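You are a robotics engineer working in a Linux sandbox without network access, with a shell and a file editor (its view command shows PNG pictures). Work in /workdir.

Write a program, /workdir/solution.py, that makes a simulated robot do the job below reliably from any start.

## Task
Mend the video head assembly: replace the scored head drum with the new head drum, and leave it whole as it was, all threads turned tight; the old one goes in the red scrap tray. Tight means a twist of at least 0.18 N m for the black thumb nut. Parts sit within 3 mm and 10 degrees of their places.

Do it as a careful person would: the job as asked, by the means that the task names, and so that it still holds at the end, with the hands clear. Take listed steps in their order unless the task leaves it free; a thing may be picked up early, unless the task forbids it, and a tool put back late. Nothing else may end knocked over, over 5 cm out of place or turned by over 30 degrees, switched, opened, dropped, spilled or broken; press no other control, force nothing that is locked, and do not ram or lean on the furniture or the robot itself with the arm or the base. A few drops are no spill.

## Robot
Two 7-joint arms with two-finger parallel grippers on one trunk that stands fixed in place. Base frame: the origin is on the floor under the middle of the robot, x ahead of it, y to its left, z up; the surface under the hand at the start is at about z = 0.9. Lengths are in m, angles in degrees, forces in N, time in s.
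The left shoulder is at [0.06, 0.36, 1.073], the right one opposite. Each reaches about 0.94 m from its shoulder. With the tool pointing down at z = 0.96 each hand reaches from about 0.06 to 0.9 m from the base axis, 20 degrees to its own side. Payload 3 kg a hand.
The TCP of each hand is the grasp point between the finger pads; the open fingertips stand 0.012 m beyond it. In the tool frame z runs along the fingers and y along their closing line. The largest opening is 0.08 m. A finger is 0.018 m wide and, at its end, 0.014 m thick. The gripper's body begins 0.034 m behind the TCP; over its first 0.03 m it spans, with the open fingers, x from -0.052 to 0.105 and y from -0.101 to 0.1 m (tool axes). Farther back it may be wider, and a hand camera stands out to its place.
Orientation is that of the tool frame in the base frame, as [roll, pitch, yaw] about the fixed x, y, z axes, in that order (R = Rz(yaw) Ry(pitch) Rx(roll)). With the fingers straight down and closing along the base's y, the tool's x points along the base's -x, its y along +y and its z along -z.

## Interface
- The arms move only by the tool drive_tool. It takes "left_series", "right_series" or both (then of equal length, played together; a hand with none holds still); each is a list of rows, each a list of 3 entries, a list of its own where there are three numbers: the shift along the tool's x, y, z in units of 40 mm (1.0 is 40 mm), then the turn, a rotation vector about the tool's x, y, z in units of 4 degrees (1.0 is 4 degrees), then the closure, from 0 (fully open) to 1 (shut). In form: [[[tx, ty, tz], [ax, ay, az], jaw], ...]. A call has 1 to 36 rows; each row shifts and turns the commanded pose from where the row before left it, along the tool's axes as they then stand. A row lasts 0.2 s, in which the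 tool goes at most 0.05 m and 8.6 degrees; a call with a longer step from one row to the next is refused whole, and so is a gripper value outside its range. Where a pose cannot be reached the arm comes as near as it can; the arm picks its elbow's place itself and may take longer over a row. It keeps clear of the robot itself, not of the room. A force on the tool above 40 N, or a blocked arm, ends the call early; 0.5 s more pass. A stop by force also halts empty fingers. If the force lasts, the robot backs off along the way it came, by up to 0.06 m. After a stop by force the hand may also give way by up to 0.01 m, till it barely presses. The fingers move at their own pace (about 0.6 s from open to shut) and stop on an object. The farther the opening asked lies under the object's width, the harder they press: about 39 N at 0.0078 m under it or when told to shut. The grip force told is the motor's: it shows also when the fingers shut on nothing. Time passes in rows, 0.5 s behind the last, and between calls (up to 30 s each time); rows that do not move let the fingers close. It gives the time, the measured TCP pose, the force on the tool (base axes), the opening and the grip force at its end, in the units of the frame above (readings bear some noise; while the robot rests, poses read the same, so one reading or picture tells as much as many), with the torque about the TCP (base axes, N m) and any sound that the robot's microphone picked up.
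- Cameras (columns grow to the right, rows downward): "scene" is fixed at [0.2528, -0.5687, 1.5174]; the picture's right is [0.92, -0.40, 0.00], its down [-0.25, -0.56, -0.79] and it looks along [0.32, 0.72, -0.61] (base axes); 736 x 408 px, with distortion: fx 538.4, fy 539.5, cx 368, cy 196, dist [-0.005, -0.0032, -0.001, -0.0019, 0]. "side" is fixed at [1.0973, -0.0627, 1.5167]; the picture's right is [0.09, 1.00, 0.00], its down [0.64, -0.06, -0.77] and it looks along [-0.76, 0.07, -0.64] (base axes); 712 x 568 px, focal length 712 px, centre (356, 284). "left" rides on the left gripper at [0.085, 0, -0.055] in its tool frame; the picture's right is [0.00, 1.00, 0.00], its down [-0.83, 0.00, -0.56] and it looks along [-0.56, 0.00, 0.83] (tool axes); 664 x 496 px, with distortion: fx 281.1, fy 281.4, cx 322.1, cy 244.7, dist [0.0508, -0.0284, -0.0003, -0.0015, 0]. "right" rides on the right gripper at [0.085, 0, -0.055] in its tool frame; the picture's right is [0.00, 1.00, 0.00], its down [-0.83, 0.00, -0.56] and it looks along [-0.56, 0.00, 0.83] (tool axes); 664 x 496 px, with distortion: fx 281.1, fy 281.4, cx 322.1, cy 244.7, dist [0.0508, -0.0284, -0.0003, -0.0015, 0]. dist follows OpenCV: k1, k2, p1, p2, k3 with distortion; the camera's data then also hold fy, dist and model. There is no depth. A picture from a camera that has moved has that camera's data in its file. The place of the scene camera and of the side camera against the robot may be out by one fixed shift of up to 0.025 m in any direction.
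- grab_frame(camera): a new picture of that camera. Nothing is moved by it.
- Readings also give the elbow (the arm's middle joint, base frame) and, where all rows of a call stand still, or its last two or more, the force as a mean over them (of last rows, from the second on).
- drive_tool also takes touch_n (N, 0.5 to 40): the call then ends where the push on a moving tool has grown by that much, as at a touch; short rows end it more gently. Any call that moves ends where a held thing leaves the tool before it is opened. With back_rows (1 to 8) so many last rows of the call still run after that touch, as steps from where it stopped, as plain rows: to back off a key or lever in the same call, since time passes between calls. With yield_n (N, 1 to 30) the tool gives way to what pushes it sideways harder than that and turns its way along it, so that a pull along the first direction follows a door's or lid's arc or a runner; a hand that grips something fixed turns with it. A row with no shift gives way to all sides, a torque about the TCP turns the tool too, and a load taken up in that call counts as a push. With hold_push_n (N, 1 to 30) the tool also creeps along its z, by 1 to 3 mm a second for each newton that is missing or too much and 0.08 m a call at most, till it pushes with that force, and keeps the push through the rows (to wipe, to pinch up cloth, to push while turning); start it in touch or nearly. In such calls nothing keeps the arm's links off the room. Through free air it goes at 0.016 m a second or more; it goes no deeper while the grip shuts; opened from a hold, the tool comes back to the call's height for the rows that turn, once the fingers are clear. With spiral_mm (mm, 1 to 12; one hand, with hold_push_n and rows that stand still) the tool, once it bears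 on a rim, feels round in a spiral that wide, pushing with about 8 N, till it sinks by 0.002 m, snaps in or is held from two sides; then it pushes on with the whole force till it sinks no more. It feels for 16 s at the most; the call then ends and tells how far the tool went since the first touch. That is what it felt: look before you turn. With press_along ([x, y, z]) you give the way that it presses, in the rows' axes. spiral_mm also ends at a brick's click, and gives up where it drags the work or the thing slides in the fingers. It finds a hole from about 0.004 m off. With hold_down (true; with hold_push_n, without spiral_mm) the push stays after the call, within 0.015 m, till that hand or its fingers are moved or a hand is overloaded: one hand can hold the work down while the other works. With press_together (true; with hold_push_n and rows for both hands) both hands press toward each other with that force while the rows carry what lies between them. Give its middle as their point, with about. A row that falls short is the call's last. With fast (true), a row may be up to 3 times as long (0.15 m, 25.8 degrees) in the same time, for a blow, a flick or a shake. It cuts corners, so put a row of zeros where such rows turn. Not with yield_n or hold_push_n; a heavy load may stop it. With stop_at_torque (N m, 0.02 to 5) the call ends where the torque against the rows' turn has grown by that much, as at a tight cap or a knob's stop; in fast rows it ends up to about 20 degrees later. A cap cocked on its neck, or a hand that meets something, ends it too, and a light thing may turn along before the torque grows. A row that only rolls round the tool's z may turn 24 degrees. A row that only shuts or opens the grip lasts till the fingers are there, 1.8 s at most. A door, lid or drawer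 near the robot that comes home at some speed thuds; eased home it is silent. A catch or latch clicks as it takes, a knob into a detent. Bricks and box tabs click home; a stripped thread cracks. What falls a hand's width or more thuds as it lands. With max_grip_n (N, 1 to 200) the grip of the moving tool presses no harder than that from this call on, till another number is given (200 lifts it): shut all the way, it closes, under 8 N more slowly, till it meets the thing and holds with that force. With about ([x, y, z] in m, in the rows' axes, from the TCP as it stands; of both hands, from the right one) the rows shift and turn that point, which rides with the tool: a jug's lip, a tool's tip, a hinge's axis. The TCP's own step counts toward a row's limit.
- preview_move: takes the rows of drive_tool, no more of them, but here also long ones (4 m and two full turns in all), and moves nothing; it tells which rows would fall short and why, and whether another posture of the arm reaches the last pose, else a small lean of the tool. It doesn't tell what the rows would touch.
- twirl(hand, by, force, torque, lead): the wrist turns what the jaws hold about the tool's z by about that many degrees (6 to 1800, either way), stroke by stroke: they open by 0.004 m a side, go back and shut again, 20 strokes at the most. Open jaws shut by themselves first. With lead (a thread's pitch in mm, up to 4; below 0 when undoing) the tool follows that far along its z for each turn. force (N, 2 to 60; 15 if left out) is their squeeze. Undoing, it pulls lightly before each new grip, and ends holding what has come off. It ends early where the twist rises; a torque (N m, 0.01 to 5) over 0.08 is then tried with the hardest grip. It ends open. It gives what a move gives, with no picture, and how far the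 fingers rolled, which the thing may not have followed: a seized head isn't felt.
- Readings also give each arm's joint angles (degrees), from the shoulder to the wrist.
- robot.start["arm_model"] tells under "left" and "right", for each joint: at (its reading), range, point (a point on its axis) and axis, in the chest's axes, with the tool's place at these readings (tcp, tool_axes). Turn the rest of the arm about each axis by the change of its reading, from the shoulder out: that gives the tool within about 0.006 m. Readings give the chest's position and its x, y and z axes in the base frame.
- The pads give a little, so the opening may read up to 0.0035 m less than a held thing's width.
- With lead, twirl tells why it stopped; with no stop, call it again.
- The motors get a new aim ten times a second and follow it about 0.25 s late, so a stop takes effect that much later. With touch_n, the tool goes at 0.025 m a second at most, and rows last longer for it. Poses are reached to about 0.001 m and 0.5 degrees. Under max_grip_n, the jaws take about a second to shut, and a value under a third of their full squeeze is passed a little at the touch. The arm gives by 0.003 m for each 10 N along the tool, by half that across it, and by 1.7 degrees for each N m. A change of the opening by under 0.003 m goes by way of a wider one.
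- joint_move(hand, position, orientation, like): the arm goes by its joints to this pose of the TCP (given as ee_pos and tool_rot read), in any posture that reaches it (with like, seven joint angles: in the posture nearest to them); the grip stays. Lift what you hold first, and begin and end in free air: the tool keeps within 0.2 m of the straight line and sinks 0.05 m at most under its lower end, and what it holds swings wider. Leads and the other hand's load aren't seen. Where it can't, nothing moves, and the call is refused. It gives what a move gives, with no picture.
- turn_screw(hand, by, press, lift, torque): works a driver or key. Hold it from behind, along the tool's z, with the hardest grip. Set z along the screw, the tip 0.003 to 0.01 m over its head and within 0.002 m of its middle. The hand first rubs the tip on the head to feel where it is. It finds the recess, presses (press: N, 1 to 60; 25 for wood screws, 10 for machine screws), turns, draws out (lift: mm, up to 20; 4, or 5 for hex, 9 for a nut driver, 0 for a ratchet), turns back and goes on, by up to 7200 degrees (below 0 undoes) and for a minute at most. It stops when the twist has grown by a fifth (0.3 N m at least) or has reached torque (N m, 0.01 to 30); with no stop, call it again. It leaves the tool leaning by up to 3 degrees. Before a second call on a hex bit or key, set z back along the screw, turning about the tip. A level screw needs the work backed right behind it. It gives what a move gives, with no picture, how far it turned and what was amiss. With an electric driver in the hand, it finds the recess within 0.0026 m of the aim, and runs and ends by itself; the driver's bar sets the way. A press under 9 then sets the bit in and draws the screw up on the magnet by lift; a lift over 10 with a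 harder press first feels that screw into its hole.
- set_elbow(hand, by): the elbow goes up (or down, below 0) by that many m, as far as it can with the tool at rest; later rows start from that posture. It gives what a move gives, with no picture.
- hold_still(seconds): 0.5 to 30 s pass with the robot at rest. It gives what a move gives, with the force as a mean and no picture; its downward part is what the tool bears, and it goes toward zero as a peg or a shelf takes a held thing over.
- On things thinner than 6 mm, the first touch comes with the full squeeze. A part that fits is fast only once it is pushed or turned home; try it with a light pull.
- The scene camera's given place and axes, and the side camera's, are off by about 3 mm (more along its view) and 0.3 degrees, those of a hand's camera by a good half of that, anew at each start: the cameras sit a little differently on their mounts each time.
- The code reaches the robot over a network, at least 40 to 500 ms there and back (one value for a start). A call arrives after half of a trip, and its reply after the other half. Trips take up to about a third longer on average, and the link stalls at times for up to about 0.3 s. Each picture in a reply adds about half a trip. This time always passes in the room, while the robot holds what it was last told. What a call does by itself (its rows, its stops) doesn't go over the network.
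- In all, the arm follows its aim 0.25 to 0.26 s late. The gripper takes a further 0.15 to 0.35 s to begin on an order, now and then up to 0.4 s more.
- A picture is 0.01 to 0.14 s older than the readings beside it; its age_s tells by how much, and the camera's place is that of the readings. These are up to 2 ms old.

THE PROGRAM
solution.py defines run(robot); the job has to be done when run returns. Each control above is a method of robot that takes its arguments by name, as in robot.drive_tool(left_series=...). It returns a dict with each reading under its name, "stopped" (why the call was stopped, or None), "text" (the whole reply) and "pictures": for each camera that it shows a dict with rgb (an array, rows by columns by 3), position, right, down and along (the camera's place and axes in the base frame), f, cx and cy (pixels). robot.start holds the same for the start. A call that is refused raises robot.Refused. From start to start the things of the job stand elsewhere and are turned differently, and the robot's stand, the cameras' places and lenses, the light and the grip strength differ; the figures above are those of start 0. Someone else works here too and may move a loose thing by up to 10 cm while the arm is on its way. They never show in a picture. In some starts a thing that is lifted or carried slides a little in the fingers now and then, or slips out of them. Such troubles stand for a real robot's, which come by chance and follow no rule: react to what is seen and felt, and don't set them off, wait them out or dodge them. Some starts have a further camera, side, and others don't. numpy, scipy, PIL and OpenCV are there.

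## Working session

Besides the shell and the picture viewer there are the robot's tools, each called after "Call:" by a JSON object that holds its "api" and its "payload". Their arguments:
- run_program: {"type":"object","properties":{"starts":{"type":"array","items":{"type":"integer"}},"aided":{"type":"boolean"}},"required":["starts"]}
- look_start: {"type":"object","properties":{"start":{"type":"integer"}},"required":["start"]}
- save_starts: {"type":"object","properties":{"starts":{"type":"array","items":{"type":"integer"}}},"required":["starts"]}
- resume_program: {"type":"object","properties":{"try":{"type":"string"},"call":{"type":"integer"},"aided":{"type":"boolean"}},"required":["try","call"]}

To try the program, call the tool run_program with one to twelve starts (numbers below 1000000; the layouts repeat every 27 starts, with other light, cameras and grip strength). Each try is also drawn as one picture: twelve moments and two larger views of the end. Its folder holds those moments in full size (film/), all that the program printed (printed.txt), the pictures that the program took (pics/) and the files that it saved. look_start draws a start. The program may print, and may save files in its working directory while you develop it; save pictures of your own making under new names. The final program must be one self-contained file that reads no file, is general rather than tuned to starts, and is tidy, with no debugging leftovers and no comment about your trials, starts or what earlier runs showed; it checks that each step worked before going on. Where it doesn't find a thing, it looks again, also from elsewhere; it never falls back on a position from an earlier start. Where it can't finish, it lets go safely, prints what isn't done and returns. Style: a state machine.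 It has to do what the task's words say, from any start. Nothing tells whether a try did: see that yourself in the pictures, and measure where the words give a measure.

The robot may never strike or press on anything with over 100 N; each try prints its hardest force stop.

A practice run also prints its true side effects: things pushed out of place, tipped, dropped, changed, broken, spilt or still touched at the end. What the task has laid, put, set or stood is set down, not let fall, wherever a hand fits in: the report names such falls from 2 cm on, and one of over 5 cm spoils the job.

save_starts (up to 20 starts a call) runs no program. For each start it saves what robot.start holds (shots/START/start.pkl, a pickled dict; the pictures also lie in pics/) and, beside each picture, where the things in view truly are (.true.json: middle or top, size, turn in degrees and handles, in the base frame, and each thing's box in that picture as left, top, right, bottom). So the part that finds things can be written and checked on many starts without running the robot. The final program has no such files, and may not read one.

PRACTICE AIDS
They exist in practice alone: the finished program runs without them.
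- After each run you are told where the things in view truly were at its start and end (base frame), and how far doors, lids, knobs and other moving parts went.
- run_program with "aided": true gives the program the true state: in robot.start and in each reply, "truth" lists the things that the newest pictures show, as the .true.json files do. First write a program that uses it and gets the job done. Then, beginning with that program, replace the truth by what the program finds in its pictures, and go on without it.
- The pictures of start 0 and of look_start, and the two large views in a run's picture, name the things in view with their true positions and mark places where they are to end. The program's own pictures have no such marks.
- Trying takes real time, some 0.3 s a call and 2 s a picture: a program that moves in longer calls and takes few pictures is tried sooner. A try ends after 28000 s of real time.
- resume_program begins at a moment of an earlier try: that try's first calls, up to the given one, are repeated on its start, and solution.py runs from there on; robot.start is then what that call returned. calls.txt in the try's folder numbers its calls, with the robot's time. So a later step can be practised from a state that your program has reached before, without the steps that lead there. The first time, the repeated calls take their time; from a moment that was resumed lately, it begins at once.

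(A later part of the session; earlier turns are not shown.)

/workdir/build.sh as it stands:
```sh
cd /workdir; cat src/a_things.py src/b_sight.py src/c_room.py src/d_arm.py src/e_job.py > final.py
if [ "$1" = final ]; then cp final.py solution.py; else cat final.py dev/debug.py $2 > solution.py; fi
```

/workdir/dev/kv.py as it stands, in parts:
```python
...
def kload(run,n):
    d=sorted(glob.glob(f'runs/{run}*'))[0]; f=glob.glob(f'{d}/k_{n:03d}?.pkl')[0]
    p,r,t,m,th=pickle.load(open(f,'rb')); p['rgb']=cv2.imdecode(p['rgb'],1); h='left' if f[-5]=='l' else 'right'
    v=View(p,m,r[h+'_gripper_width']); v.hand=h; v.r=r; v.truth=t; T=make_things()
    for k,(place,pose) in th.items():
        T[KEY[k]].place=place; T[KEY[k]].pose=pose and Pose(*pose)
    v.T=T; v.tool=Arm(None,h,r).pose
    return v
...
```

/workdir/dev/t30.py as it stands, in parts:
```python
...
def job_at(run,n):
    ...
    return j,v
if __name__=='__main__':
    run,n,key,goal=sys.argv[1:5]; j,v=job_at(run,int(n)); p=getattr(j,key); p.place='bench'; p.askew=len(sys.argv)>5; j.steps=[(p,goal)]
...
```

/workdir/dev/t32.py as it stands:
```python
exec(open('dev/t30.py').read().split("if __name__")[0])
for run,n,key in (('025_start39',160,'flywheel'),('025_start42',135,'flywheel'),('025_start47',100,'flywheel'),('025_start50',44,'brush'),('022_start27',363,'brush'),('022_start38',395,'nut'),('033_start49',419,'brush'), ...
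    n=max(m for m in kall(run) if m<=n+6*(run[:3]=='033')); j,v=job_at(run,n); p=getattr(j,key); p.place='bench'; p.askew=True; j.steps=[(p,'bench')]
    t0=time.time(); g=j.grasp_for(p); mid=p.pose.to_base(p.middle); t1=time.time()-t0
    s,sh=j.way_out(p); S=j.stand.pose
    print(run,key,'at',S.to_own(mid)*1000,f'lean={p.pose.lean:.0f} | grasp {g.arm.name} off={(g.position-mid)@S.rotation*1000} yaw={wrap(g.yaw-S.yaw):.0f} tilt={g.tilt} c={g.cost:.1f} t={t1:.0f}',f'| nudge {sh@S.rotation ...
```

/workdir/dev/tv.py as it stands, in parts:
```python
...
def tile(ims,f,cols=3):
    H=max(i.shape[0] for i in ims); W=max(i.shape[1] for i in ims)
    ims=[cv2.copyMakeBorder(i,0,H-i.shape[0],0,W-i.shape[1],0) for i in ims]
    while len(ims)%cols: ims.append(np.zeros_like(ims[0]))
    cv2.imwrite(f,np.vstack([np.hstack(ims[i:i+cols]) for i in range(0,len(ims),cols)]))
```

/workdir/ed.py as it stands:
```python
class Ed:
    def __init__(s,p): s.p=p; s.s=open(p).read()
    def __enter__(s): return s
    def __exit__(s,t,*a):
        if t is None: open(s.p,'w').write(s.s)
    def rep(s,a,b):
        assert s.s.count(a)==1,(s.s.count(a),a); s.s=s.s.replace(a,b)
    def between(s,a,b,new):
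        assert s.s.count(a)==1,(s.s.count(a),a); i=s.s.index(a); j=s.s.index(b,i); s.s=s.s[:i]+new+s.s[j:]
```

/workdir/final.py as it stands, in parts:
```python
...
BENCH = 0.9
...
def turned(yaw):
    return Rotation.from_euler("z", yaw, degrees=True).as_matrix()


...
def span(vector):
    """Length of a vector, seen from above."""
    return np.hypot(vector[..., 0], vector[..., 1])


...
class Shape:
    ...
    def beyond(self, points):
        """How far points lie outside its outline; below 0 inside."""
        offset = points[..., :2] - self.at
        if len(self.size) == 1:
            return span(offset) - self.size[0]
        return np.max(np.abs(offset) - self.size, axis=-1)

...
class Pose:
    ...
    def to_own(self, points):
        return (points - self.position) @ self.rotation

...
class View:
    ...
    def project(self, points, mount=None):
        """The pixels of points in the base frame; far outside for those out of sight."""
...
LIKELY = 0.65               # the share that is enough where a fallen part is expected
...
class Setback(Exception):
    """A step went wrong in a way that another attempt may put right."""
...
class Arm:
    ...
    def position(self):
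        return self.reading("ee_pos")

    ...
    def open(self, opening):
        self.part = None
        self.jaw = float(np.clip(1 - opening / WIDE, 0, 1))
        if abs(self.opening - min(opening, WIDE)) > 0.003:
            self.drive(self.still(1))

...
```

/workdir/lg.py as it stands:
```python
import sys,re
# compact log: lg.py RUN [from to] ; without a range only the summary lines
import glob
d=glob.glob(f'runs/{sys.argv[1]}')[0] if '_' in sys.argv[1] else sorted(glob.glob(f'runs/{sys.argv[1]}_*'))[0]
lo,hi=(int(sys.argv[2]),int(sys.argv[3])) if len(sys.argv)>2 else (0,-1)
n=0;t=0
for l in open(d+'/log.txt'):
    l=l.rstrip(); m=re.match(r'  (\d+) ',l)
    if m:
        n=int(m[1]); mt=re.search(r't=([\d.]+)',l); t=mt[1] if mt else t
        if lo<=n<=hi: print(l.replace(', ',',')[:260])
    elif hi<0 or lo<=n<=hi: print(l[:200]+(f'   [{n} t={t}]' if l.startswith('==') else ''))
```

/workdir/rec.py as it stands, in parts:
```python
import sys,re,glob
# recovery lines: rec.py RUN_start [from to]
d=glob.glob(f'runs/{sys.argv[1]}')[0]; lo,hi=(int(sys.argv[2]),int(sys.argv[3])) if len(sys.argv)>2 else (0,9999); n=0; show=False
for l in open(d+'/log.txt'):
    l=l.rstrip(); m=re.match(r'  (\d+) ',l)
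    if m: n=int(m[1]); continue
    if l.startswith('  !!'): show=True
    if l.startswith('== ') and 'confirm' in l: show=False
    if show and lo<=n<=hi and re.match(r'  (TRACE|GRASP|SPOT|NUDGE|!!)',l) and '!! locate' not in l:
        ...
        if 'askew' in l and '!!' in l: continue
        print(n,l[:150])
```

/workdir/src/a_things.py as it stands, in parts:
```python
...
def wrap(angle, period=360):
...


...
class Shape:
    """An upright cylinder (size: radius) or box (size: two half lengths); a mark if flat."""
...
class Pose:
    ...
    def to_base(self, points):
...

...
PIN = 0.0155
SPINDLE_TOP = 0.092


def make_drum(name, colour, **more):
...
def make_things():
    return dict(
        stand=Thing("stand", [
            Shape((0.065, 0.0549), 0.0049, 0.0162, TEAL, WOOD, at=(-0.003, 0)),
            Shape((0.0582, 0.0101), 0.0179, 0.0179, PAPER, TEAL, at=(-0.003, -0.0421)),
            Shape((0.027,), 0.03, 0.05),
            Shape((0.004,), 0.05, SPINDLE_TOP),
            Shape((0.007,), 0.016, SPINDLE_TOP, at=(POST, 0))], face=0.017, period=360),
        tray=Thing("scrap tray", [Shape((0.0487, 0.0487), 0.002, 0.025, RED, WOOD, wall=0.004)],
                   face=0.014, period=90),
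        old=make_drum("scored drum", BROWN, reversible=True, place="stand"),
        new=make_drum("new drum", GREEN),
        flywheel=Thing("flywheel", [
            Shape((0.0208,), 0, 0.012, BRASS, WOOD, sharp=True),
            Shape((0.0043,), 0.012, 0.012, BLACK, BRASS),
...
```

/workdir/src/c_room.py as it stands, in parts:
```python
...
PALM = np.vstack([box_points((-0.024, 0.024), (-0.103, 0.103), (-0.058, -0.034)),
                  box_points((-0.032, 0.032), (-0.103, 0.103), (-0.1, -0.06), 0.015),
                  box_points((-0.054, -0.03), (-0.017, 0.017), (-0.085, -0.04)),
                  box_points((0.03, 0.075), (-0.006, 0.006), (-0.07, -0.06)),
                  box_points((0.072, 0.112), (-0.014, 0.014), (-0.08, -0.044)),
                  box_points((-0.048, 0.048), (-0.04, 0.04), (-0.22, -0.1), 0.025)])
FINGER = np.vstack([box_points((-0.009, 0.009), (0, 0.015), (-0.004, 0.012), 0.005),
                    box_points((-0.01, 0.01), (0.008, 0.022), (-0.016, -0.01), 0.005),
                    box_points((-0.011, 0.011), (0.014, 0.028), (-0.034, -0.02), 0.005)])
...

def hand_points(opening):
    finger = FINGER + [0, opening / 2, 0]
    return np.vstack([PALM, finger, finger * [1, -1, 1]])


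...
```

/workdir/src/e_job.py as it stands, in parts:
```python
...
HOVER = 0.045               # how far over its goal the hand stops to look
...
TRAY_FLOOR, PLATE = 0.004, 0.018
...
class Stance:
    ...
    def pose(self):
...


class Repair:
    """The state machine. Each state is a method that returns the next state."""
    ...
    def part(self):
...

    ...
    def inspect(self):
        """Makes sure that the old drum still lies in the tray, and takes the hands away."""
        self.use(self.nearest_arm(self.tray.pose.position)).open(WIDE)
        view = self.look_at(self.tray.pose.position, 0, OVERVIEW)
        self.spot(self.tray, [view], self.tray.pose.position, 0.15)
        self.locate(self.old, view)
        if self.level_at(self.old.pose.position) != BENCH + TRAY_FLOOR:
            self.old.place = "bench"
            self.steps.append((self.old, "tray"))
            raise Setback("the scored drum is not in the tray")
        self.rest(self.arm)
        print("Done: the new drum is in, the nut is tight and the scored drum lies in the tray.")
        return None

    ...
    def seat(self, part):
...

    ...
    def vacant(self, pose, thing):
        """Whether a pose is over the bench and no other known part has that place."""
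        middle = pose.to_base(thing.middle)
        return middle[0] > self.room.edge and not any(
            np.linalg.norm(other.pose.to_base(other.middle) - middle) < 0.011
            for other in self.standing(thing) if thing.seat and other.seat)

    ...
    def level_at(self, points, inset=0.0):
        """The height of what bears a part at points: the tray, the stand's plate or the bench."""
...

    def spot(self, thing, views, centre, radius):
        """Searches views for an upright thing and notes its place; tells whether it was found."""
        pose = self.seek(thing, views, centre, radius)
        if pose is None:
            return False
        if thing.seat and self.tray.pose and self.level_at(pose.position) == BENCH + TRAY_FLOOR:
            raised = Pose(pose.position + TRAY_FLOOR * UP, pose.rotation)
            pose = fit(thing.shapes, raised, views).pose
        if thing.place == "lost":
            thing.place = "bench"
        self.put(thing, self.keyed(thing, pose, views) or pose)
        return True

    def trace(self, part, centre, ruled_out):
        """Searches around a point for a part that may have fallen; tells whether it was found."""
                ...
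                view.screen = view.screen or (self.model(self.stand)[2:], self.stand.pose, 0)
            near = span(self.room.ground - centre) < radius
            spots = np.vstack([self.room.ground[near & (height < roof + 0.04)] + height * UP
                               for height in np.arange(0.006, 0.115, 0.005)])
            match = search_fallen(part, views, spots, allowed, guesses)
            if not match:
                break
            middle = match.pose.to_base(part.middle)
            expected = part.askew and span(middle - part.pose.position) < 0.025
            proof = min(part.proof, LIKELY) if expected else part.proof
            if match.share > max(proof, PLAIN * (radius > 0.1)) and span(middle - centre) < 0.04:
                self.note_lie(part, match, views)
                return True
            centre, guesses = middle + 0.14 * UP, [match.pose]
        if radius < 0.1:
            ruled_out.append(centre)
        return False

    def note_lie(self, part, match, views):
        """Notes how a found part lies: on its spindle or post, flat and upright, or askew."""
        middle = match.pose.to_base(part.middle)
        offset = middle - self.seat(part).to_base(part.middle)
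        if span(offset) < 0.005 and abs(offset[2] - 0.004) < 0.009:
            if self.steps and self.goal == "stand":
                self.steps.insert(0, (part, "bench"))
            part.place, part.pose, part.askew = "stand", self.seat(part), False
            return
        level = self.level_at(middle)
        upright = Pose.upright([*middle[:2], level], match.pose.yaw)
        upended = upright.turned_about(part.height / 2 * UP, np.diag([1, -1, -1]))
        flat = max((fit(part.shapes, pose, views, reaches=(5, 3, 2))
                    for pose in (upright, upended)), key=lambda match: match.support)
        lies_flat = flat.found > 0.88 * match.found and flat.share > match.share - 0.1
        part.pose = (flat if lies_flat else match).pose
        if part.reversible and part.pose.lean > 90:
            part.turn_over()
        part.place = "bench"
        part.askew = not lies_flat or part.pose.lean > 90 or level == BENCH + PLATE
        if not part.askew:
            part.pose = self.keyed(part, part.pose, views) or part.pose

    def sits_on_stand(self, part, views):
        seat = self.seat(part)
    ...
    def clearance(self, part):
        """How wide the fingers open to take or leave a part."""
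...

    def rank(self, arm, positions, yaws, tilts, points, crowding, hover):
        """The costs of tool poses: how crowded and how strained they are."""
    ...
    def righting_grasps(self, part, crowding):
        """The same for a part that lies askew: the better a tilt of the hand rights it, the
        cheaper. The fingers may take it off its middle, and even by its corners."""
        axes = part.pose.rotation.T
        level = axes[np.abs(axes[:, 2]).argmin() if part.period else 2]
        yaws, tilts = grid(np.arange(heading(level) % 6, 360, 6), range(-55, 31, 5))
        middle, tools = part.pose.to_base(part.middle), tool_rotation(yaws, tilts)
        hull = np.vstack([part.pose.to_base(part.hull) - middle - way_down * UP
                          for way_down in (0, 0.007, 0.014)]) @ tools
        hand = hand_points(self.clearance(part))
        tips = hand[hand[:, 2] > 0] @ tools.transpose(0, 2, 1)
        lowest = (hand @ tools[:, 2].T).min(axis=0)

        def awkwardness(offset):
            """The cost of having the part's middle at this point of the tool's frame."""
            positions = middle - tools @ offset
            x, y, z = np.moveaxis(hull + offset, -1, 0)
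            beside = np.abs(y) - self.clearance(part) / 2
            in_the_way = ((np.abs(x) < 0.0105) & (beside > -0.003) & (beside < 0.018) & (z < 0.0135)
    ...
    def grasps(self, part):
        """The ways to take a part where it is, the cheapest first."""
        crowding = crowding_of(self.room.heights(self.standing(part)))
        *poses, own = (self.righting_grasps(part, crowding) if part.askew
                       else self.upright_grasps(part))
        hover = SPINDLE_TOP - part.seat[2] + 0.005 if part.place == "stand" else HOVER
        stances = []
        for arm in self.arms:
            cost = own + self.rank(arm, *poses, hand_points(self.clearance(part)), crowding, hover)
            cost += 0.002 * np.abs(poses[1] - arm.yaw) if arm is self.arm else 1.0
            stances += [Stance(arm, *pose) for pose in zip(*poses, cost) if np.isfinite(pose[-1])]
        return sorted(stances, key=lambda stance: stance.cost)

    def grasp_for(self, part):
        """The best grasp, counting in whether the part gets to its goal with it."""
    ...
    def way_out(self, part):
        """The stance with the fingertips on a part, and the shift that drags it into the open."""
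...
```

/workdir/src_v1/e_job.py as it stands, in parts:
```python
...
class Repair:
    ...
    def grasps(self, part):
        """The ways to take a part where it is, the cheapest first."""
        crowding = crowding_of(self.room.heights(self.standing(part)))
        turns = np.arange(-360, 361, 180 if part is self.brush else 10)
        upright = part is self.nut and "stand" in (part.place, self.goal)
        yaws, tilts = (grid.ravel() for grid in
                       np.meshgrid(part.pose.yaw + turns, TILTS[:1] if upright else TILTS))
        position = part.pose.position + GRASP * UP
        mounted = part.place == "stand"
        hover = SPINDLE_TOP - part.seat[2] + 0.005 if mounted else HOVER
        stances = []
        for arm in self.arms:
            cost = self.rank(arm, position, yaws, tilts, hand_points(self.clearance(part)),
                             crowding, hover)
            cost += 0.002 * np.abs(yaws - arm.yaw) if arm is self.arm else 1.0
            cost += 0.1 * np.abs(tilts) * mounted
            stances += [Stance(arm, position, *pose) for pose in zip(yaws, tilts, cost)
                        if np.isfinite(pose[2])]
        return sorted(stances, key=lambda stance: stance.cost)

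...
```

```bash
cd /workdir; cat runs/038_*/log.txt | grep -o "heard: [a-z ,]*" | sort | uniq -c; cat > /tmp/e.py <<'E'
from ed import Ed
with Ed('src/e_job.py') as e:
    e.rep('''        part.place = "bench"
        part.askew = not lies_flat or part.pose.lean > 90 or level == BENCH + PLATE
        if not part.askew:
''','''        part.askew = not lies_flat or part.pose.lean > 90 or level == BENCH + PLATE
        scrapped = part is self.old and not part.askew and self.in_tray(middle)
        part.place = "tray" if scrapped else "bench"
        if not part.askew:
''')
    e.rep('''            expected = part.askew and span(middle - part.pose.position) < 0.025
            proof = min(part.proof, LIKELY) if expected else part.proof
''','''            expected = part.askew and span(middle - part.pose.position) < 0.025
            proof = min(part.proof, LIKELY) if expected or self.in_tray(middle) else part.proof
''')
    e.rep('''        if self.level_at(self.old.pose.position) != BENCH + TRAY_FLOOR:
''','''        if not self.in_tray(self.old.pose.position):
''')
    e.rep('''        if thing.seat and self.tray.pose and self.level_at(pose.position) == BENCH + TRAY_FLOOR:
''','''        if thing.seat and self.in_tray(pose.position):
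''')
    e.rep('''    def spot(self, thing''','''    def in_tray(self, point):
        return self.tray.shapes[0].beyond(self.tray.pose.to_own(point)) < 0

    def spot(self, thing''')
E
PYTHONPATH=. python3 /tmp/e.py; cat > dev/x_drop3.py <<'E'

# practice only: the scored drum is let go over the tray; the run ends after the scrap step
_travel=Repair.travel; _I=dict(n=0)
def _dropping(j,stance,hover=0.0):
    arm=stance.arm; part=arm.part
    if part is not j.old or j.goal!='tray' or _I['n'] or span(stance.position-j.tray.pose.position)>0.02: return _travel(j,stance,hover)
    rng=np.random.default_rng(int(abs(j.robot.start['left_ee_pos'][0])*1e6)+1); _I['n']=1
    d=j.stand.pose.position-j.tray.pose.position; d=turned(rng.uniform(-30,30))@d/span(d)*rng.uniform(0.008,0.05)
    _travel(j,replace(stance,position=stance.position+d),hover)
    arm.open(0.075); part.place='lost'
    raise Setback(f'INJECTED drop of the {part.name} at {span(d)*1000:.0f}')
Repair.travel=_dropping
_init=Repair.__init__
def _short(j,r):
    _init(j,r); del j.steps[4:]
Repair.__init__=_short
E
sh build.sh debug dev/x_drop3.py
```

```text
     12 heard: pop
      8 heard: snap
      4 heard: snap 
```

Call:
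{"api": "run_program", "payload": {"starts": [75,76,77,78,79,80,82,84], "aided": true}}

```text
start 75: the program ran to its end; ended at 384 s after 107 calls; force stops 0; side effects: none; picture: runs/039_start75/film.png
truly, at the start (base frame, m): video head stand middle [0.682, 0.102, 0.946], turned -79.0 degrees; new head drum middle [0.741, 0.249, 0.908], turned -3.0 degrees; brass flywheel disc middle [0.682, 0.099, 0.972], turned -79.0 degrees; black thumb nut middle [0.682, 0.099, 0.985], turned -79.0 degrees; orange brush arm middle [0.677, 0.127, 0.991], turned -79.0 degrees; scored head drum middle [0.682, 0.099, 0.958], turned -79.0 degrees; red scrap tray top [0.743, -0.106, 0.904], turned -83.0 degrees; red scrap tray middle [0.743, -0.106, 0.912], turned -83.0 degrees; lens cloth middle [0.673, -0.272, 0.9]; polarising filter middle [0.87, -0.08, 0.903], turned 0.0 degrees; lens cap middle [0.9, 0.03, 0.984], turned 0.0 degrees; cleaning sponge middle [0.88, -0.2, 0.914], turned -90.0 degrees; camera lens middle [0.9, 0.03, 0.937], turned 0.0 degrees
truly, at the end (base frame, m): video head stand middle [0.682, 0.102, 0.946], turned -79.0 degrees; new head drum middle [0.741, 0.249, 0.908], turned -3.0 degrees; brass flywheel disc middle [0.604, -0.049, 0.906], turned -110.0 degrees; black thumb nut middle [0.701, 0.353, 0.907], turned 67.0 degrees; orange brush arm middle [0.64, 0.25, 0.91], turned -79.0 degrees; scored head drum middle [0.747, -0.111, 0.912], turned -124.0 degrees; red scrap tray top [0.743, -0.106, 0.904], turned -83.0 degrees; lens cloth middle [0.673, -0.272, 0.9]
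truly, parts that move: cell tester test key slides from 0 (shut) to 2 (open) mm: -0 at the start, -0 to -0 on the way, -0 at the end; media drawer slides from 0 (shut) to 360 (open) mm: 0 at the start, 0 to 0 on the way, 0 at the end; parcel scale tare button slides from 0 (shut) to 2 (open) mm: -0 at the start, -0 to -0 on the way, -0 at the end
Trying again: INJECTED drop of the scored drum at 9
Done: the new drum is in, the nut is tight and the scored drum lies in the tray.

start 76: the program ran to its end; ended at 819 s after 278 calls; force stops 0; side effects: none; picture: runs/039_start76/film.png
truly, at the start (base frame, m): video head stand middle [0.678, 0.017, 0.946], turned -78.0 degrees; new head drum middle [0.562, 0.22, 0.908], turned 165.0 degrees; brass flywheel disc middle [0.679, 0.014, 0.972], turned -78.0 degrees; black thumb nut middle [0.679, 0.014, 0.985], turned -78.0 degrees; orange brush arm middle [0.673, 0.042, 0.991], turned -78.0 degrees; scored head drum middle [0.679, 0.014, 0.958], turned -78.0 degrees; red scrap tray top [0.627, -0.135, 0.904], turned -78.0 degrees; red scrap tray middle [0.627, -0.135, 0.912], turned -78.0 degrees; lens cloth middle [0.623, -0.322, 0.9]; rechargeable cell middle [0.813, 0.24, 0.93], turned -90.0 degrees; rechargeable cell middle [0.813, 0.29, 0.93], turned -90.0 degrees; rechargeable cell middle [0.813, 0.34, 0.93], turned -90.0 degrees; rechargeable cell middle [0.847, 0.29, 0.93], turned -90.0 degrees; rechargeable cell middle [0.847, 0.34, 0.93], turned -90.0 degrees; cell block middle [0.83, 0.29, 0.912], turned -90.0 degrees; cell tester test key middle [0.817, 0.14, 0.921], slid to -0.0 (shut 0.0, open 0.002)
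truly, at the end (base frame, m): video head stand middle [0.678, 0.017, 0.946], turned -79.0 degrees; new head drum middle [0.562, 0.22, 0.908], turned 165.0 degrees; brass flywheel disc middle [0.572, 0.335, 0.906], turned -78.0 degrees; black thumb nut middle [0.668, 0.288, 0.907], turned 71.0 degrees; orange brush arm middle [0.673, 0.17, 0.91], turned -79.0 degrees; scored head drum middle [0.71, -0.524, 0.912], turned 119.0 degrees; red scrap tray top [0.695, -0.511, 0.904], turned -147.0 degrees; lens cloth middle [0.623, -0.322, 0.9]; red scrap tray middle [0.695, -0.511, 0.912], turned -147.0 degrees; tape drawer middle [0.679, -0.35, 0.775], slid to 0.0 (shut 0.0, open 0.36); camera battery middle [0.82, 0.5, 0.936], turned -90.0 degrees; camera battery middle [0.82, 0.43, 0.936], turned -90.0 degrees; rechargeable cell middle [0.813, 0.34, 0.93], turned -90.0 degrees
truly, parts that move: cell tester test key slides from 0 (shut) to 2 (open) mm: -0 at the start, -0 to -0 on the way, -0 at the end; parcel scale tare button slides from 0 (shut) to 2 (open) mm: -0 at the start, -0 to -0 on the way, -0 at the end; label printer power switch turns from -7 (shut) to 7 (open) degrees: -7 at the start, -7 to -7 on the way, -7 at the end; soldering station temperature knob turns from -120 (shut) to 120 (open) degrees: -120 at the start, -120 to -120 on the way, -120 at the end; soldering station power switch turns from -7 (shut) to 7 (open) degrees: -7 at the start, -7 to -7 on the way, -7 at the end; tape drawer slides from 0 (shut) to 360 (open) mm: 0 at the start, 0 to 0 on the way, 0 at the end
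Trying again: INJECTED drop of the scored drum at 37
Trying again: the scored drum slipped out of the fingers
Trying again: the fingers did not close on the scored drum
Trying again: the right hand met something on its way down
Trying again: the scored drum was hemmed in
Trying again: the right hand met something on its way down
Trying again: the scored drum was hemmed in
Trying again: the right hand met something on its way down
Trying again: the scored drum was hemmed in
Trying again: the right hand met something on its way down
Trying again: the scored drum was hemmed in
Trying again: the right hand met something on its way down
Trying again: the scored drum was hemmed in
Trying again: the right hand met something on its way down
Not done: scored drum to the tray

start 77: the program ran to its end; ended at 363 s after 95 calls; force stops 0; side effects: none; picture: runs/039_start77/film.png
truly, at the start (base frame, m): video head stand middle [0.746, -0.124, 0.946], turned -88.0 degrees; new head drum middle [0.731, 0.022, 0.908], turned -150.0 degrees; brass flywheel disc middle [0.746, -0.127, 0.972], turned -88.0 degrees; black thumb nut middle [0.746, -0.127, 0.985], turned -88.0 degrees; orange brush arm middle [0.745, -0.098, 0.991], turned -88.0 degrees; scored head drum middle [0.746, -0.127, 0.958], turned -88.0 degrees; red scrap tray top [0.782, -0.274, 0.904], turned -81.0 degrees; lens cloth middle [0.773, -0.472, 0.9]; red scrap tray middle [0.782, -0.274, 0.912], turned -81.0 degrees
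truly, at the end (base frame, m): video head stand middle [0.746, -0.124, 0.946], turned -88.0 degrees; new head drum middle [0.731, 0.022, 0.908], turned -150.0 degrees; brass flywheel disc middle [0.667, 0.08, 0.906], turned -88.0 degrees; black thumb nut middle [0.717, -0.303, 0.907], turned -4.0 degrees; orange brush arm middle [0.672, -0.218, 0.91], turned -87.0 degrees; scored head drum middle [0.795, -0.259, 0.912], turned -106.0 degrees; red scrap tray top [0.782, -0.274, 0.904], turned -81.0 degrees; lens cloth middle [0.773, -0.472, 0.9]
truly, parts that move: cell tester test key slides from 0 (shut) to 2 (open) mm: -0 at the start, -0 to -0 on the way, -0 at the end; media drawer slides from 0 (shut) to 360 (open) mm: 0 at the start, 0 to 0 on the way, 0 at the end; parcel scale tare button slides from 0 (shut) to 2 (open) mm: -0 at the start, -0 to -0 on the way, -0 at the end
Trying again: INJECTED drop of the scored drum at 25
Done: the new drum is in, the nut is tight and the scored drum lies in the tray.

start 78: the program ran to its end; ended at 359 s after 86 calls; force stops 0; side effects: none; picture: runs/039_start78/film.png
truly, at the start (base frame, m): video head stand middle [0.756, -0.128, 0.946], turned -106.0 degrees; new head drum middle [0.733, 0.099, 0.908], turned -7.0 degrees; brass flywheel disc middle [0.755, -0.131, 0.972], turned -106.0 degrees; black thumb nut middle [0.755, -0.131, 0.985], turned -106.0 degrees; orange brush arm middle [0.763, -0.104, 0.991], turned -106.0 degrees; scored head drum middle [0.755, -0.131, 0.958], turned -106.0 degrees; red scrap tray top [0.752, -0.298, 0.904], turned -62.0 degrees; red scrap tray middle [0.752, -0.298, 0.912], turned -62.0 degrees; lens cloth middle [0.773, -0.472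, 0.9]; rechargeable cell middle [0.963, 0.19, 0.93], turned -90.0 degrees; rechargeable cell middle [0.963, 0.14, 0.93], turned -90.0 degrees; camera battery middle [0.97, 0.28, 0.936], turned -90.0 degrees; rechargeable cell middle [0.963, 0.09, 0.93], turned -90.0 degrees; camera battery middle [0.97, 0.35, 0.936], turned -90.0 degrees; rechargeable cell middle [0.997, 0.19, 0.93], turned -90.0 degrees; cell block middle [0.98, 0.14, 0.912], turned -90.0 degrees
truly, at the end (base frame, m): video head stand middle [0.756, -0.129, 0.946], turned -106.0 degrees; new head drum middle [0.733, 0.099, 0.908], turned -7.0 degrees; brass flywheel disc middle [0.684, -0.223, 0.906], turned -121.0 degrees; black thumb nut middle [0.668, 0.063, 0.907], turned 0.0 degrees; orange brush arm middle [0.693, -0.006, 0.91], turned -106.0 degrees; scored head drum middle [0.757, -0.278, 0.912], turned -111.0 degrees; red scrap tray top [0.752, -0.296, 0.904], turned -62.0 degrees; lens cloth middle [0.773, -0.472, 0.9]; red scrap tray middle [0.752, -0.296, 0.912], turned -62.0 degrees
truly, parts that move: cell tester test key slides from 0 (shut) to 2 (open) mm: -0 at the start, -0 to -0 on the way, -0 at the end; media drawer slides from 0 (shut) to 360 (open) mm: 0 at the start, 0 to 0 on the way, 0 at the end; parcel scale tare button slides from 0 (shut) to 2 (open) mm: -0 at the start, -0 to -0 on the way, -0 at the end; tape drawer slides from 0 (shut) to 360 (open) mm: 0 at the start, 0 to 0 on the way, 0 at the end
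Trying again: INJECTED drop of the scored drum at 25
Done: the new drum is in, the nut is tight and the scored drum lies in the tray.

start 79: the program ran to its end; ended at 372 s after 98 calls; force stops 0; side effects: none; picture: runs/039_start79/film.png
truly, at the start (base frame, m): video head stand middle [0.665, -0.072, 0.946], turned -57.0 degrees; new head drum middle [0.579, 0.072, 0.908], turned -40.0 degrees; brass flywheel disc middle [0.667, -0.075, 0.972], turned -57.0 degrees; black thumb nut middle [0.667, -0.075, 0.985], turned -57.0 degrees; orange brush arm middle [0.651, -0.051, 0.991], turned -57.0 degrees; scored head drum middle [0.667, -0.075, 0.958], turned -57.0 degrees; red scrap tray top [0.632, -0.241, 0.904], turned -64.0 degrees; red scrap tray middle [0.632, -0.241, 0.912], turned -64.0 degrees; lens cloth middle [0.623, -0.422, 0.9]; rechargeable cell middle [0.813, 0.14, 0.93], turned -90.0 degrees; rechargeable cell middle [0.813, 0.19, 0.93], turned -90.0 degrees; rechargeable cell middle [0.813, 0.24, 0.93], turned -90.0 degrees; cell tester test key middle [0.817, 0.04, 0.921], slid to -0.0 (shut 0.0, open 0.002); rechargeable cell middle [0.847, 0.19, 0.93], turned -90.0 degrees; cell block middle [0.83, 0.19, 0.912], turned -90.0 degrees; rechargeable cell middle [0.847, 0.24, 0.93], turned -90.0 degrees
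truly, at the end (base frame, m): video head stand middle [0.665, -0.072, 0.946], turned -57.0 degrees; new head drum middle [0.579, 0.072, 0.908], turned -40.0 degrees; brass flywheel disc middle [0.668, 0.079, 0.906], turned -27.0 degrees; black thumb nut middle [0.541, -0.143, 0.907], turned 20.0 degrees; orange brush arm middle [0.585, 0.157, 0.91], turned -57.0 degrees; scored head drum middle [0.639, -0.225, 0.912], turned -18.0 degrees; red scrap tray top [0.632, -0.241, 0.904], turned -64.0 degrees; lens cloth middle [0.623, -0.422, 0.9]; red scrap tray middle [0.632, -0.241, 0.912], turned -64.0 degrees; tape drawer middle [0.679, -0.45, 0.775], slid to 0.0 (shut 0.0, open 0.36); camera battery middle [0.82, 0.4, 0.936], turned -90.0 degrees
truly, parts that move: cell tester test key slides from 0 (shut) to 2 (open) mm: -0 at the start, -0 to -0 on the way, -0 at the end; tape drawer slides from 0 (shut) to 360 (open) mm: 0 at the start, 0 to 0 on the way, 0 at the end; parcel scale tare button slides from 0 (shut) to 2 (open) mm: -0 at the start, -0 to -0 on the way, -0 at the end
Trying again: INJECTED drop of the scored drum at 14
Done: the new drum is in, the nut is tight and the scored drum lies in the tray.

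start 80: the program ran to its end; ended at 1012 s after 373 calls; force stops 1, the hardest at 40 N; side effects: none; picture: runs/039_start80/film.png
truly, at the start (base frame, m): video head stand middle [0.568, -0.086, 0.946], turned -83.0 degrees; new head drum middle [0.766, -0.101, 0.908], turned -82.0 degrees; brass flywheel disc middle [0.569, -0.089, 0.972], turned -83.0 degrees; black thumb nut middle [0.569, -0.089, 0.985], turned -83.0 degrees; orange brush arm middle [0.565, -0.061, 0.991], turned -83.0 degrees; scored head drum middle [0.569, -0.089, 0.958], turned -83.0 degrees; red scrap tray top [0.713, -0.262, 0.904], turned -92.0 degrees; lens cloth middle [0.623, -0.422, 0.9]; red scrap tray middle [0.713, -0.262, 0.912], turned -92.0 degrees; rechargeable cell middle [0.813, 0.14, 0.93], turned -90.0 degrees
truly, at the end (base frame, m): video head stand middle [0.567, -0.089, 0.946], turned -83.0 degrees; new head drum middle [0.766, -0.101, 0.908], turned -82.0 degrees; brass flywheel disc middle [0.554, 0.193, 0.906], turned -83.0 degrees; black thumb nut middle [0.572, 0.096, 0.907], turned -137.0 degrees; orange brush arm middle [0.67, 0.026, 0.91], turned -83.0 degrees; scored head drum middle [0.705, -0.275, 0.932], turned -115.0 degrees; red scrap tray top [0.713, -0.262, 0.904], turned -92.0 degrees; lens cloth middle [0.623, -0.422, 0.9]; red scrap tray middle [0.713, -0.262, 0.912], turned -92.0 degrees; tape drawer middle [0.679, -0.45, 0.775], slid to 0.0 (shut 0.0, open 0.36); camera battery middle [0.82, 0.4, 0.936], turned -90.0 degrees
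truly, parts that move: cell tester test key slides from 0 (shut) to 2 (open) mm: -0 at the start, -0 to -0 on the way, -0 at the end; parcel scale tare button slides from 0 (shut) to 2 (open) mm: -0 at the start, -0 to -0 on the way, -0 at the end; media drawer slides from 0 (shut) to 360 (open) mm: 0 at the start, 0 to 0 on the way, 0 at the end; tape drawer slides from 0 (shut) to 360 (open) mm: 0 at the start, 0 to 0 on the way, 0 at the end
Trying again: INJECTED drop of the scored drum at 34
Trying again: the scored drum does not come off
Trying again: the scored drum does not come off
Trying again: the scored drum does not come off
Trying again: the scored drum does not come off
Trying again: the scored drum does not come off
Trying again: the scored drum does not come off
Trying again: the scored drum does not come off
Trying again: the scored drum does not come off
Trying again: the scored drum does not come off
Trying again: the scored drum does not come off
Trying again: the right hand met something on its way down
Trying again: the scored drum does not come off
Trying again: the scored drum does not come off
Not done: scored drum to the tray

start 82: the program ran to its end; ended at 376 s after 104 calls; force stops 0; side effects: none; picture: runs/039_start82/film.png
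truly, at the start (base frame, m): video head stand middle [0.766, 0.114, 0.946], turned -103.0 degrees; new head drum middle [0.807, 0.243, 0.908], turned -16.0 degrees; brass flywheel disc middle [0.765, 0.111, 0.972], turned -103.0 degrees; black thumb nut middle [0.765, 0.111, 0.985], turned -103.0 degrees; orange brush arm middle [0.772, 0.139, 0.991], turned -103.0 degrees; scored head drum middle [0.765, 0.111, 0.958], turned -103.0 degrees; red scrap tray top [0.703, -0.059, 0.904], turned -86.0 degrees; red scrap tray middle [0.703, -0.059, 0.912], turned -86.0 degrees; lens cloth middle [0.723, -0.272, 0.9]
truly, at the end (base frame, m): video head stand middle [0.766, 0.114, 0.946], turned -103.0 degrees; new head drum middle [0.807, 0.243, 0.908], turned -16.0 degrees; brass flywheel disc middle [0.667, 0.384, 0.906], turned -103.0 degrees; black thumb nut middle [0.764, 0.351, 0.907], turned -110.0 degrees; orange brush arm middle [0.679, 0.232, 0.91], turned -103.0 degrees; scored head drum middle [0.722, -0.052, 0.912], turned -109.0 degrees; red scrap tray top [0.703, -0.057, 0.904], turned -85.0 degrees; lens cloth middle [0.723, -0.272, 0.9]
truly, parts that move: cell tester test key slides from 0 (shut) to 2 (open) mm: -0 at the start, -0 to -0 on the way, -0 at the end; tape drawer slides from 0 (shut) to 360 (open) mm: 0 at the start, 0 to 0 on the way, 0 at the end; parcel scale tare button slides from 0 (shut) to 2 (open) mm: -0 at the start, -0 to -0 on the way, -0 at the end
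Trying again: INJECTED drop of the scored drum at 28
Done: the new drum is in, the nut is tight and the scored drum lies in the tray.

start 84: the program ran to its end; ended at 386 s after 98 calls; force stops 0; side effects: none; picture: runs/039_start84/film.png
truly, at the start (base frame, m): video head stand middle [0.637, -0.094, 0.946], turned -111.0 degrees; new head drum middle [0.79, -0.008, 0.908], turned 127.0 degrees; brass flywheel disc middle [0.636, -0.097, 0.972], turned -111.0 degrees; black thumb nut middle [0.636, -0.097, 0.985], turned -111.0 degrees; orange brush arm middle [0.646, -0.07, 0.991], turned -111.0 degrees; scored head drum middle [0.636, -0.097, 0.958], turned -111.0 degrees; red scrap tray top [0.783, -0.135, 0.904], turned -172.0 degrees; lens cloth middle [0.673, -0.472, 0.9]; rechargeable cell middle [0.863, 0.14, 0.93], turned -90.0 degrees; rechargeable cell middle [0.863, 0.19, 0.93], turned -90.0 degrees; rechargeable cell middle [0.863, 0.09, 0.93], turned -90.0 degrees; camera battery middle [0.87, 0.28, 0.936], turned -90.0 degrees; cell block middle [0.88, 0.14, 0.912], turned -90.0 degrees; rechargeable cell middle [0.897, 0.14, 0.93], turned -90.0 degrees; rechargeable cell middle [0.897, 0.19, 0.93], turned -90.0 degrees; cell tester test key middle [0.867, -0.01, 0.921], slid to -0.0 (shut 0.0, open 0.002)
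truly, at the end (base frame, m): video head stand middle [0.637, -0.094, 0.946], turned -111.0 degrees; new head drum middle [0.79, -0.008, 0.908], turned 127.0 degrees; brass flywheel disc middle [0.7, 0.032, 0.906], turned -111.0 degrees; black thumb nut middle [0.589, 0.16, 0.907], turned -120.0 degrees; orange brush arm middle [0.629, 0.059, 0.91], turned -111.0 degrees; scored head drum middle [0.77, -0.146, 0.912], turned 105.0 degrees; red scrap tray top [0.779, -0.136, 0.904], turned -172.0 degrees; lens cloth middle [0.673, -0.472, 0.9]; tape drawer middle [0.729, -0.5, 0.775], slid to 0.0 (shut 0.0, open 0.36)
truly, parts that move: cell tester test key slides from 0 (shut) to 2 (open) mm: -0 at the start, -0 to -0 on the way, -0 at the end; media drawer slides from 0 (shut) to 360 (open) mm: 0 at the start, 0 to 0 on the way, 0 at the end; label printer power switch turns from -7 (shut) to 7 (open) degrees: -7 at the start, -7 to -7 on the way, -7 at the end; tape drawer slides from 0 (shut) to 360 (open) mm: 0 at the start, 0 to 0 on the way, 0 at the end
Trying again: INJECTED drop of the scored drum at 48
Done: the new drum is in, the nut is tight and the scored drum lies in the tray.
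```

```bash
cd /workdir; python3 rec.py 039_start76 0 150 | uniq | cut -c1-125; python3 rec.py 039_start80 0 150 | uniq| cut -c1-125; python3 lg.py 039_start80 96 112 | grep -v "look\|FALLEN" | cut -c1-200 | head -24; cat > /tmp/a.py <<'E'
exec(open('dev/t30.py').read().split("if __name__")[0])
import re
ims=[]
for run in ('039_start76','039_start80'):
    looks=[];c=[]
    for l in open(f'runs/{run}/log.txt'):
        m=re.match(r'  (\d+) look',l)
        if m: looks.append(int(m[1]))
        if l.startswith('  TRACE True scored'): c.append(looks[-2])
    for n in c[:4]:
        v=kload(run,n); p=v.project(v.T['old'].pose.position[None])[0].astype(int).clip([130,110],[534,386])
        ims.append(cv2.putText(v.picture['rgb'][p[1]-110:p[1]+110,p[0]-130:p[0]+130,::-1].copy(),str(n),(5,18),0,0.6,(0,255,255),2))
tile(ims,'v/a.png',4)
E
python3 /tmp/a.py
```

```text
89  !! scrap: Setback INJECTED drop of the scored drum at 37
103  TRACE scored drum bench askew=err=[ 0.5 -0. -0.3] yaw=86.1 lean=24.1/24 at=[119.3 -56.4 21.7]
103  GRASP right [ 645.8 -115.4 937.6] yaw=11 tilt=-35 cost=4.92
111  SPOT right [ 622.9 -531.3 925. ] yaw=-49 tilt=-57 cost=1.18
114  !! park: scored drum slipped out of the fingers
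122  TRACE scored drum bench askew=err=[ 0.7 0.1 -0.6] yaw=-31.5 lean=1.4/0 at=[ 510.4 -149.6 11.4]
122  GRASP right [ 634.7 -516.9 913.4] yaw=30 tilt=0 cost=1.04
133  !! pick_up: fingers did not close on the scored drum
141  TRACE scored drum bench askew=err=[-0.2 -0.2 -0.7] yaw=-90.5 lean=0.7/0 at=[ 506.6 -149.7 11.3]
141  GRASP right [ 633.8 -513.2 913.3] yaw=149 tilt=0 cost=0.98
147  !! pick_up: right hand met something on its way down
96  !! scrap: Setback INJECTED drop of the scored drum at 34
109  TRACE scored drum bench askew=err=[-136. 185.7 9.5] yaw=96.5 lean=0.2/90 at=[-0.3 0.2 41.5]
109  GRASP right [569. -89.3 941.5] yaw=-51 tilt=-50 cost=2.83
120  !! pick_up: scored drum does not come off
127  TRACE scored drum bench askew=err=[-138. 186.2 9.6] yaw=95.9 lean=0.3/90 at=[-0.2 0.1 41.6]
127  GRASP right [572.4 -90.7 941.1] yaw=-19 tilt=-50 cost=3.37
127  NUDGE right [578.4 -88.7 961.9] yaw=-75 tilt=-45 cost=142.76
127  NUDGE shift [43.5 11.6 0. ]
139  !! pick_up: scored drum does not come off
147  TRACE scored drum bench askew=err=[-139.1 187.2 9.3] yaw=94.9 lean=0.4/90 at=[-0.2 0.2 41.3]
147  GRASP right [552.9 -93.3 944.7] yaw=203 tilt=-30 cost=3.60
147  NUDGE right [576.9 -86.8 961.9] yaw=90 tilt=30 cost=182.38
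147  NUDGE shift [45. 0. 0.]
  96 t=388.4 drive right=1 p=[0.6874,-0.2403,0.9659] r=[179.9,-0.2,133.7] F=[-0.4,0.0,0.1] w=0.0749
  !! scrap: Setback INJECTED drop of the scored drum at 34
== find scored drum   [96 t=388.4]
  97 t=389.8 drive right=1 p=[0.6874,-0.2404,0.9659] r=[179.9,-0.2,133.7] F=[0.0,-0.9,0.0] w=0.0798
  98 t=392.1 drive right=7 p=[0.6878,-0.2388,1.0586] r=[179.5,0.1,101.1] F=[0.5,-0.3,0.1] w=0.0798
  100 t=395.9 drive right=12 p=[0.6868,-0.2418,1.0598] r=[-179.9,-0.4,-169.2] F=[-0.1,-0.5,-0.7] w=0.0798
  102 t=399.9 drive right=13 p=[0.6885,-0.2412,1.0596] r=[-179.9,0.0,-79.2] F=[0.9,-0.4,0.7] w=0.0798
  104 t=411.5 drive right=13 p=[0.5682,-0.0861,1.0799] r=[-179.9,0.0,-62.1] F=[1.1,0.5,-0.2] w=0.0798
  106 t=415.3 drive right=12 p=[0.5691,-0.0888,1.0812] r=[-180.0,0.2,-151.8] F=[-0.2,-0.1,-0.2] w=0.0798
  108 t=419.2 drive right=13 p=[0.5688,-0.0863,1.0809] r=[-179.7,0.0,118.0] F=[0.5,0.4,0.4] w=0.0798
  TRACE True scored drum bench askew=True err=[-136.   185.7    9.5] yaw=96.5 lean=0.2/90 at=[-0.3  0.2 41.5]
== pick_up scored drum   [109 t=419.2]
  GRASP right [569.  -89.3 941.5] yaw=-51 tilt=-50 cost=2.83
  110 t=428.6 drive right=1 p=[0.5688,-0.0866,1.0808] r=[-179.7,0.0,118.2] F=[-0.2,-0.5,-0.3] w=0.0718
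  111 t=431.2 drive right=8 p=[0.569,-0.0897,1.0144] r=[179.6,-50.2,129.4] F=[1.0,-0.1,0.5] w=0.0718
  112 t=432.4 drive right=2 p=[0.5688,-0.0893,0.986] r=[-179.7,-49.8,128.4] F=[0.1,0.0,1.6] w=0.0718
```

View /workdir/v/a.png

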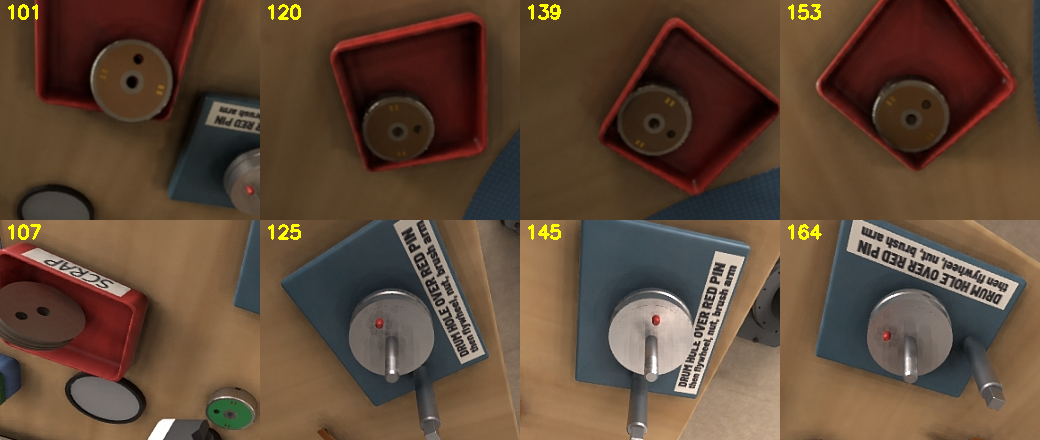

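```bash
cd /workdir; cat > /tmp/e.py <<'E'
from ed import Ed
with Ed('src/c_room.py') as e:
    e.rep('''def hand_points(opening):
    finger = FINGER + [0, opening / 2, 0]
    return np.vstack([PALM, finger, finger * [1, -1, 1]])
''','''def hand_points(opening, closing_on=None):
    """Points on the hand; also on its pads once they have closed on a width, if one is given."""
    finger = FINGER + [0, opening / 2, 0]
    if closing_on:
        finger = np.vstack([finger, FINGER[FINGER[:, 1] == 0] + [0, closing_on / 2 + 0.002, 0]])
    return np.vstack([PALM, finger, finger * [1, -1, 1]])
''')
with Ed('src/e_job.py') as e:
    e.rep('''        hand = hand_points(self.clearance(part))
''','''        hand = hand_points(self.clearance(part), part.width)
''')
    e.rep('''        hover = SPINDLE_TOP - part.seat[2] + 0.005 if part.place == "stand" else HOVER
        stances = []
        for arm in self.arms:
            cost = own + self.rank(arm, *poses, hand_points(self.clearance(part)), crowding, hover)
''','''        mounted = part.place == "stand"
        hover = SPINDLE_TOP - part.seat[2] + 0.005 if mounted else HOVER
        hand = hand_points(self.clearance(part), None if mounted else part.width)
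        stances = []
        for arm in self.arms:
            cost = own + self.rank(arm, *poses, hand, crowding, hover)
''')
    e.rep('''        """Whether a pose is over the bench and no other known part has that place."""
        middle = pose.to_base(thing.middle)
        return''','''        """Whether a pose is over the bench, and neither the hub nor another part is there."""
        middle = pose.to_base(thing.middle)
        if thing.seat and self.stand.pose:
            own = self.stand.pose.to_own(middle)
            if HUB.beyond(own) < 0 and own[2] < HUB.high:
                return False
        return''')
with Ed('src/a_things.py') as e:
    e.rep('''            Shape((0.027,), 0.03, 0.05),
''','''            HUB,
''')
    e.rep('''SPINDLE_TOP = 0.092
''','''SPINDLE_TOP = 0.092
HUB = Shape((0.027,), 0.03, 0.05)
''')
E
PYTHONPATH=. python3 /tmp/e.py; sed -i 's/rng.uniform(0.008,0.05)/rng.uniform(0.03,0.055)/' dev/x_drop3.py; sh build.sh debug dev/x_drop3.py; sed -i "s/('035_start71',398,'brush'),('035_start71',470,'brush'))/('039_start76',106,'old'),('034_start63',143,'old'))/; s/n+6\*(run\[:3\]=='033')/n+6*(run[:3]=='033')+20*(run[:3]=='xxx')/" dev/t32.py; python3 dev/t32.py | cut -c1-190; cat > /tmp/a.py <<'E'
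exec(open('dev/t30.py').read().split("if __name__")[0])
for run,ns in (('039_start76',[99,101,103]),('039_start80',[99,101,103])):
    j,v=job_at(run,ns[-1]); p=j.old; p.place='lost'; j.steps=[(p,'tray')]; vs=[kload(run,n) for n in ns]; j.look_around=lambda c:vs
    r=j.trace(p,np.r_[p.pose.position[:2],1.06],[]); mid=p.pose.to_base(p.middle)
    print(run,r,p.place,p.askew,j.tray.pose.to_own(mid)*1000,p.pose.lean)
    if r:
        g=j.grasp_for(p); print(' grasp',(g.position-mid)@j.tray.pose.rotation*1000,wrap(g.yaw-j.tray.pose.yaw),g.tilt,g.cost); s,sh=j.way_out(p); print(' nudge',sh@j.tray.pose.rotation*1000,s.cost)
E
python3 /tmp/a.py
```

```text
025_start39 flywheel at [-25.2  62.6  17. ] lean=42 | grasp left off=[ 0.2  6.  11.1] yaw=-92 tilt=10 c=3.0 t=1 | nudge [-7.2 44.4  0. ] yaw=-96 tilt=0 c=0.3 t=0
025_start42 flywheel at [-36.6   9.9  39.3] lean=89 | grasp left off=[-8.1 -0.9 -0.9] yaw=6 tilt=20 c=15.5 t=1 | nudge [-14.1  42.7   0. ] yaw=-102 tilt=0 c=5.0 t=0
025_start47 flywheel at [-15.9  77.   11.7] lean=12 | grasp left off=[ 4.3  9.6 12. ] yaw=-114 tilt=0 c=8.4 t=1 | nudge [32.7 30.9  0. ] yaw=-107 tilt=-15 c=2.7 t=0
025_start50 brush at [86.9 21.3 12.8] lean=88 | grasp right off=[ 1.1  0.  15.9] yaw=1 tilt=-45 c=9.2 t=1 | nudge [ -1.4 -45.    0. ] yaw=163 tilt=15 c=2.1 t=0
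022_start27 brush at [-1.  86.7 10.5] lean=0 | grasp left off=[-6.1  9.2  5.1] yaw=-56 tilt=5 c=4.3 t=2 | nudge [ 3.9 44.8  0. ] yaw=-110 tilt=0 c=1.2 t=0
022_start38 nut at [-77.8 -65.8  11.8] lean=90 | grasp left off=[-0.1 -0.1  2. ] yaw=37 tilt=5 c=3.5 t=2 | nudge [-22.  -39.3   0. ] yaw=31 tilt=0 c=0.3 t=1
033_start49 brush at [-80.4 -18.5  10.5] lean=0 | grasp left off=[-14.4   2.5   6.4] yaw=-10 tilt=25 c=5.6 t=2 | nudge [-42.6 -14.4   0. ] yaw=64 tilt=30 c=3.4 t=1
033_start27 brush at [  4.7 128.1  65.3] lean=0 | grasp right off=[0. 0. 0.] yaw=167 tilt=0 c=0.9 t=2 | nudge [-44.8   3.9   0. ] yaw=70 tilt=0 c=0.0 t=0
035_start71 brush at [-192.6   39.8   10.5] lean=0 | grasp left off=[  6.6 -11.1   6.4] yaw=-60 tilt=-30 c=12.8 t=1 | nudge [ -2.6 -44.9   0. ] yaw=102 tilt=30 c=3.4 t=0
039_start76 old at [118.6 -47.8  56.7] lean=0 | grasp right off=[0. 0. 0.] yaw=28 tilt=0 c=0.8 t=2 | nudge [ 24.8 -37.5   0. ] yaw=33 tilt=0 c=0.0 t=1
034_start63 old at [131.   48.9   8.2] lean=1 | grasp right off=[-3.8  5.8 12.7] yaw=123 tilt=5 c=30.8 t=1 | nudge [21.9 39.3  0. ] yaw=106 tilt=0 c=0.8 t=0
039_start76 True bench True [22.7 16.1 21.7] 24.11089813278311
 grasp [-1.7  0.  15.9] -0.5720579494457922 -35 7.038576153839335
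 nudge [-37.6 -24.7   0. ] 0.0
039_start80 False lost False [-27.3  21.   59.1] 0.14142110493088775
```

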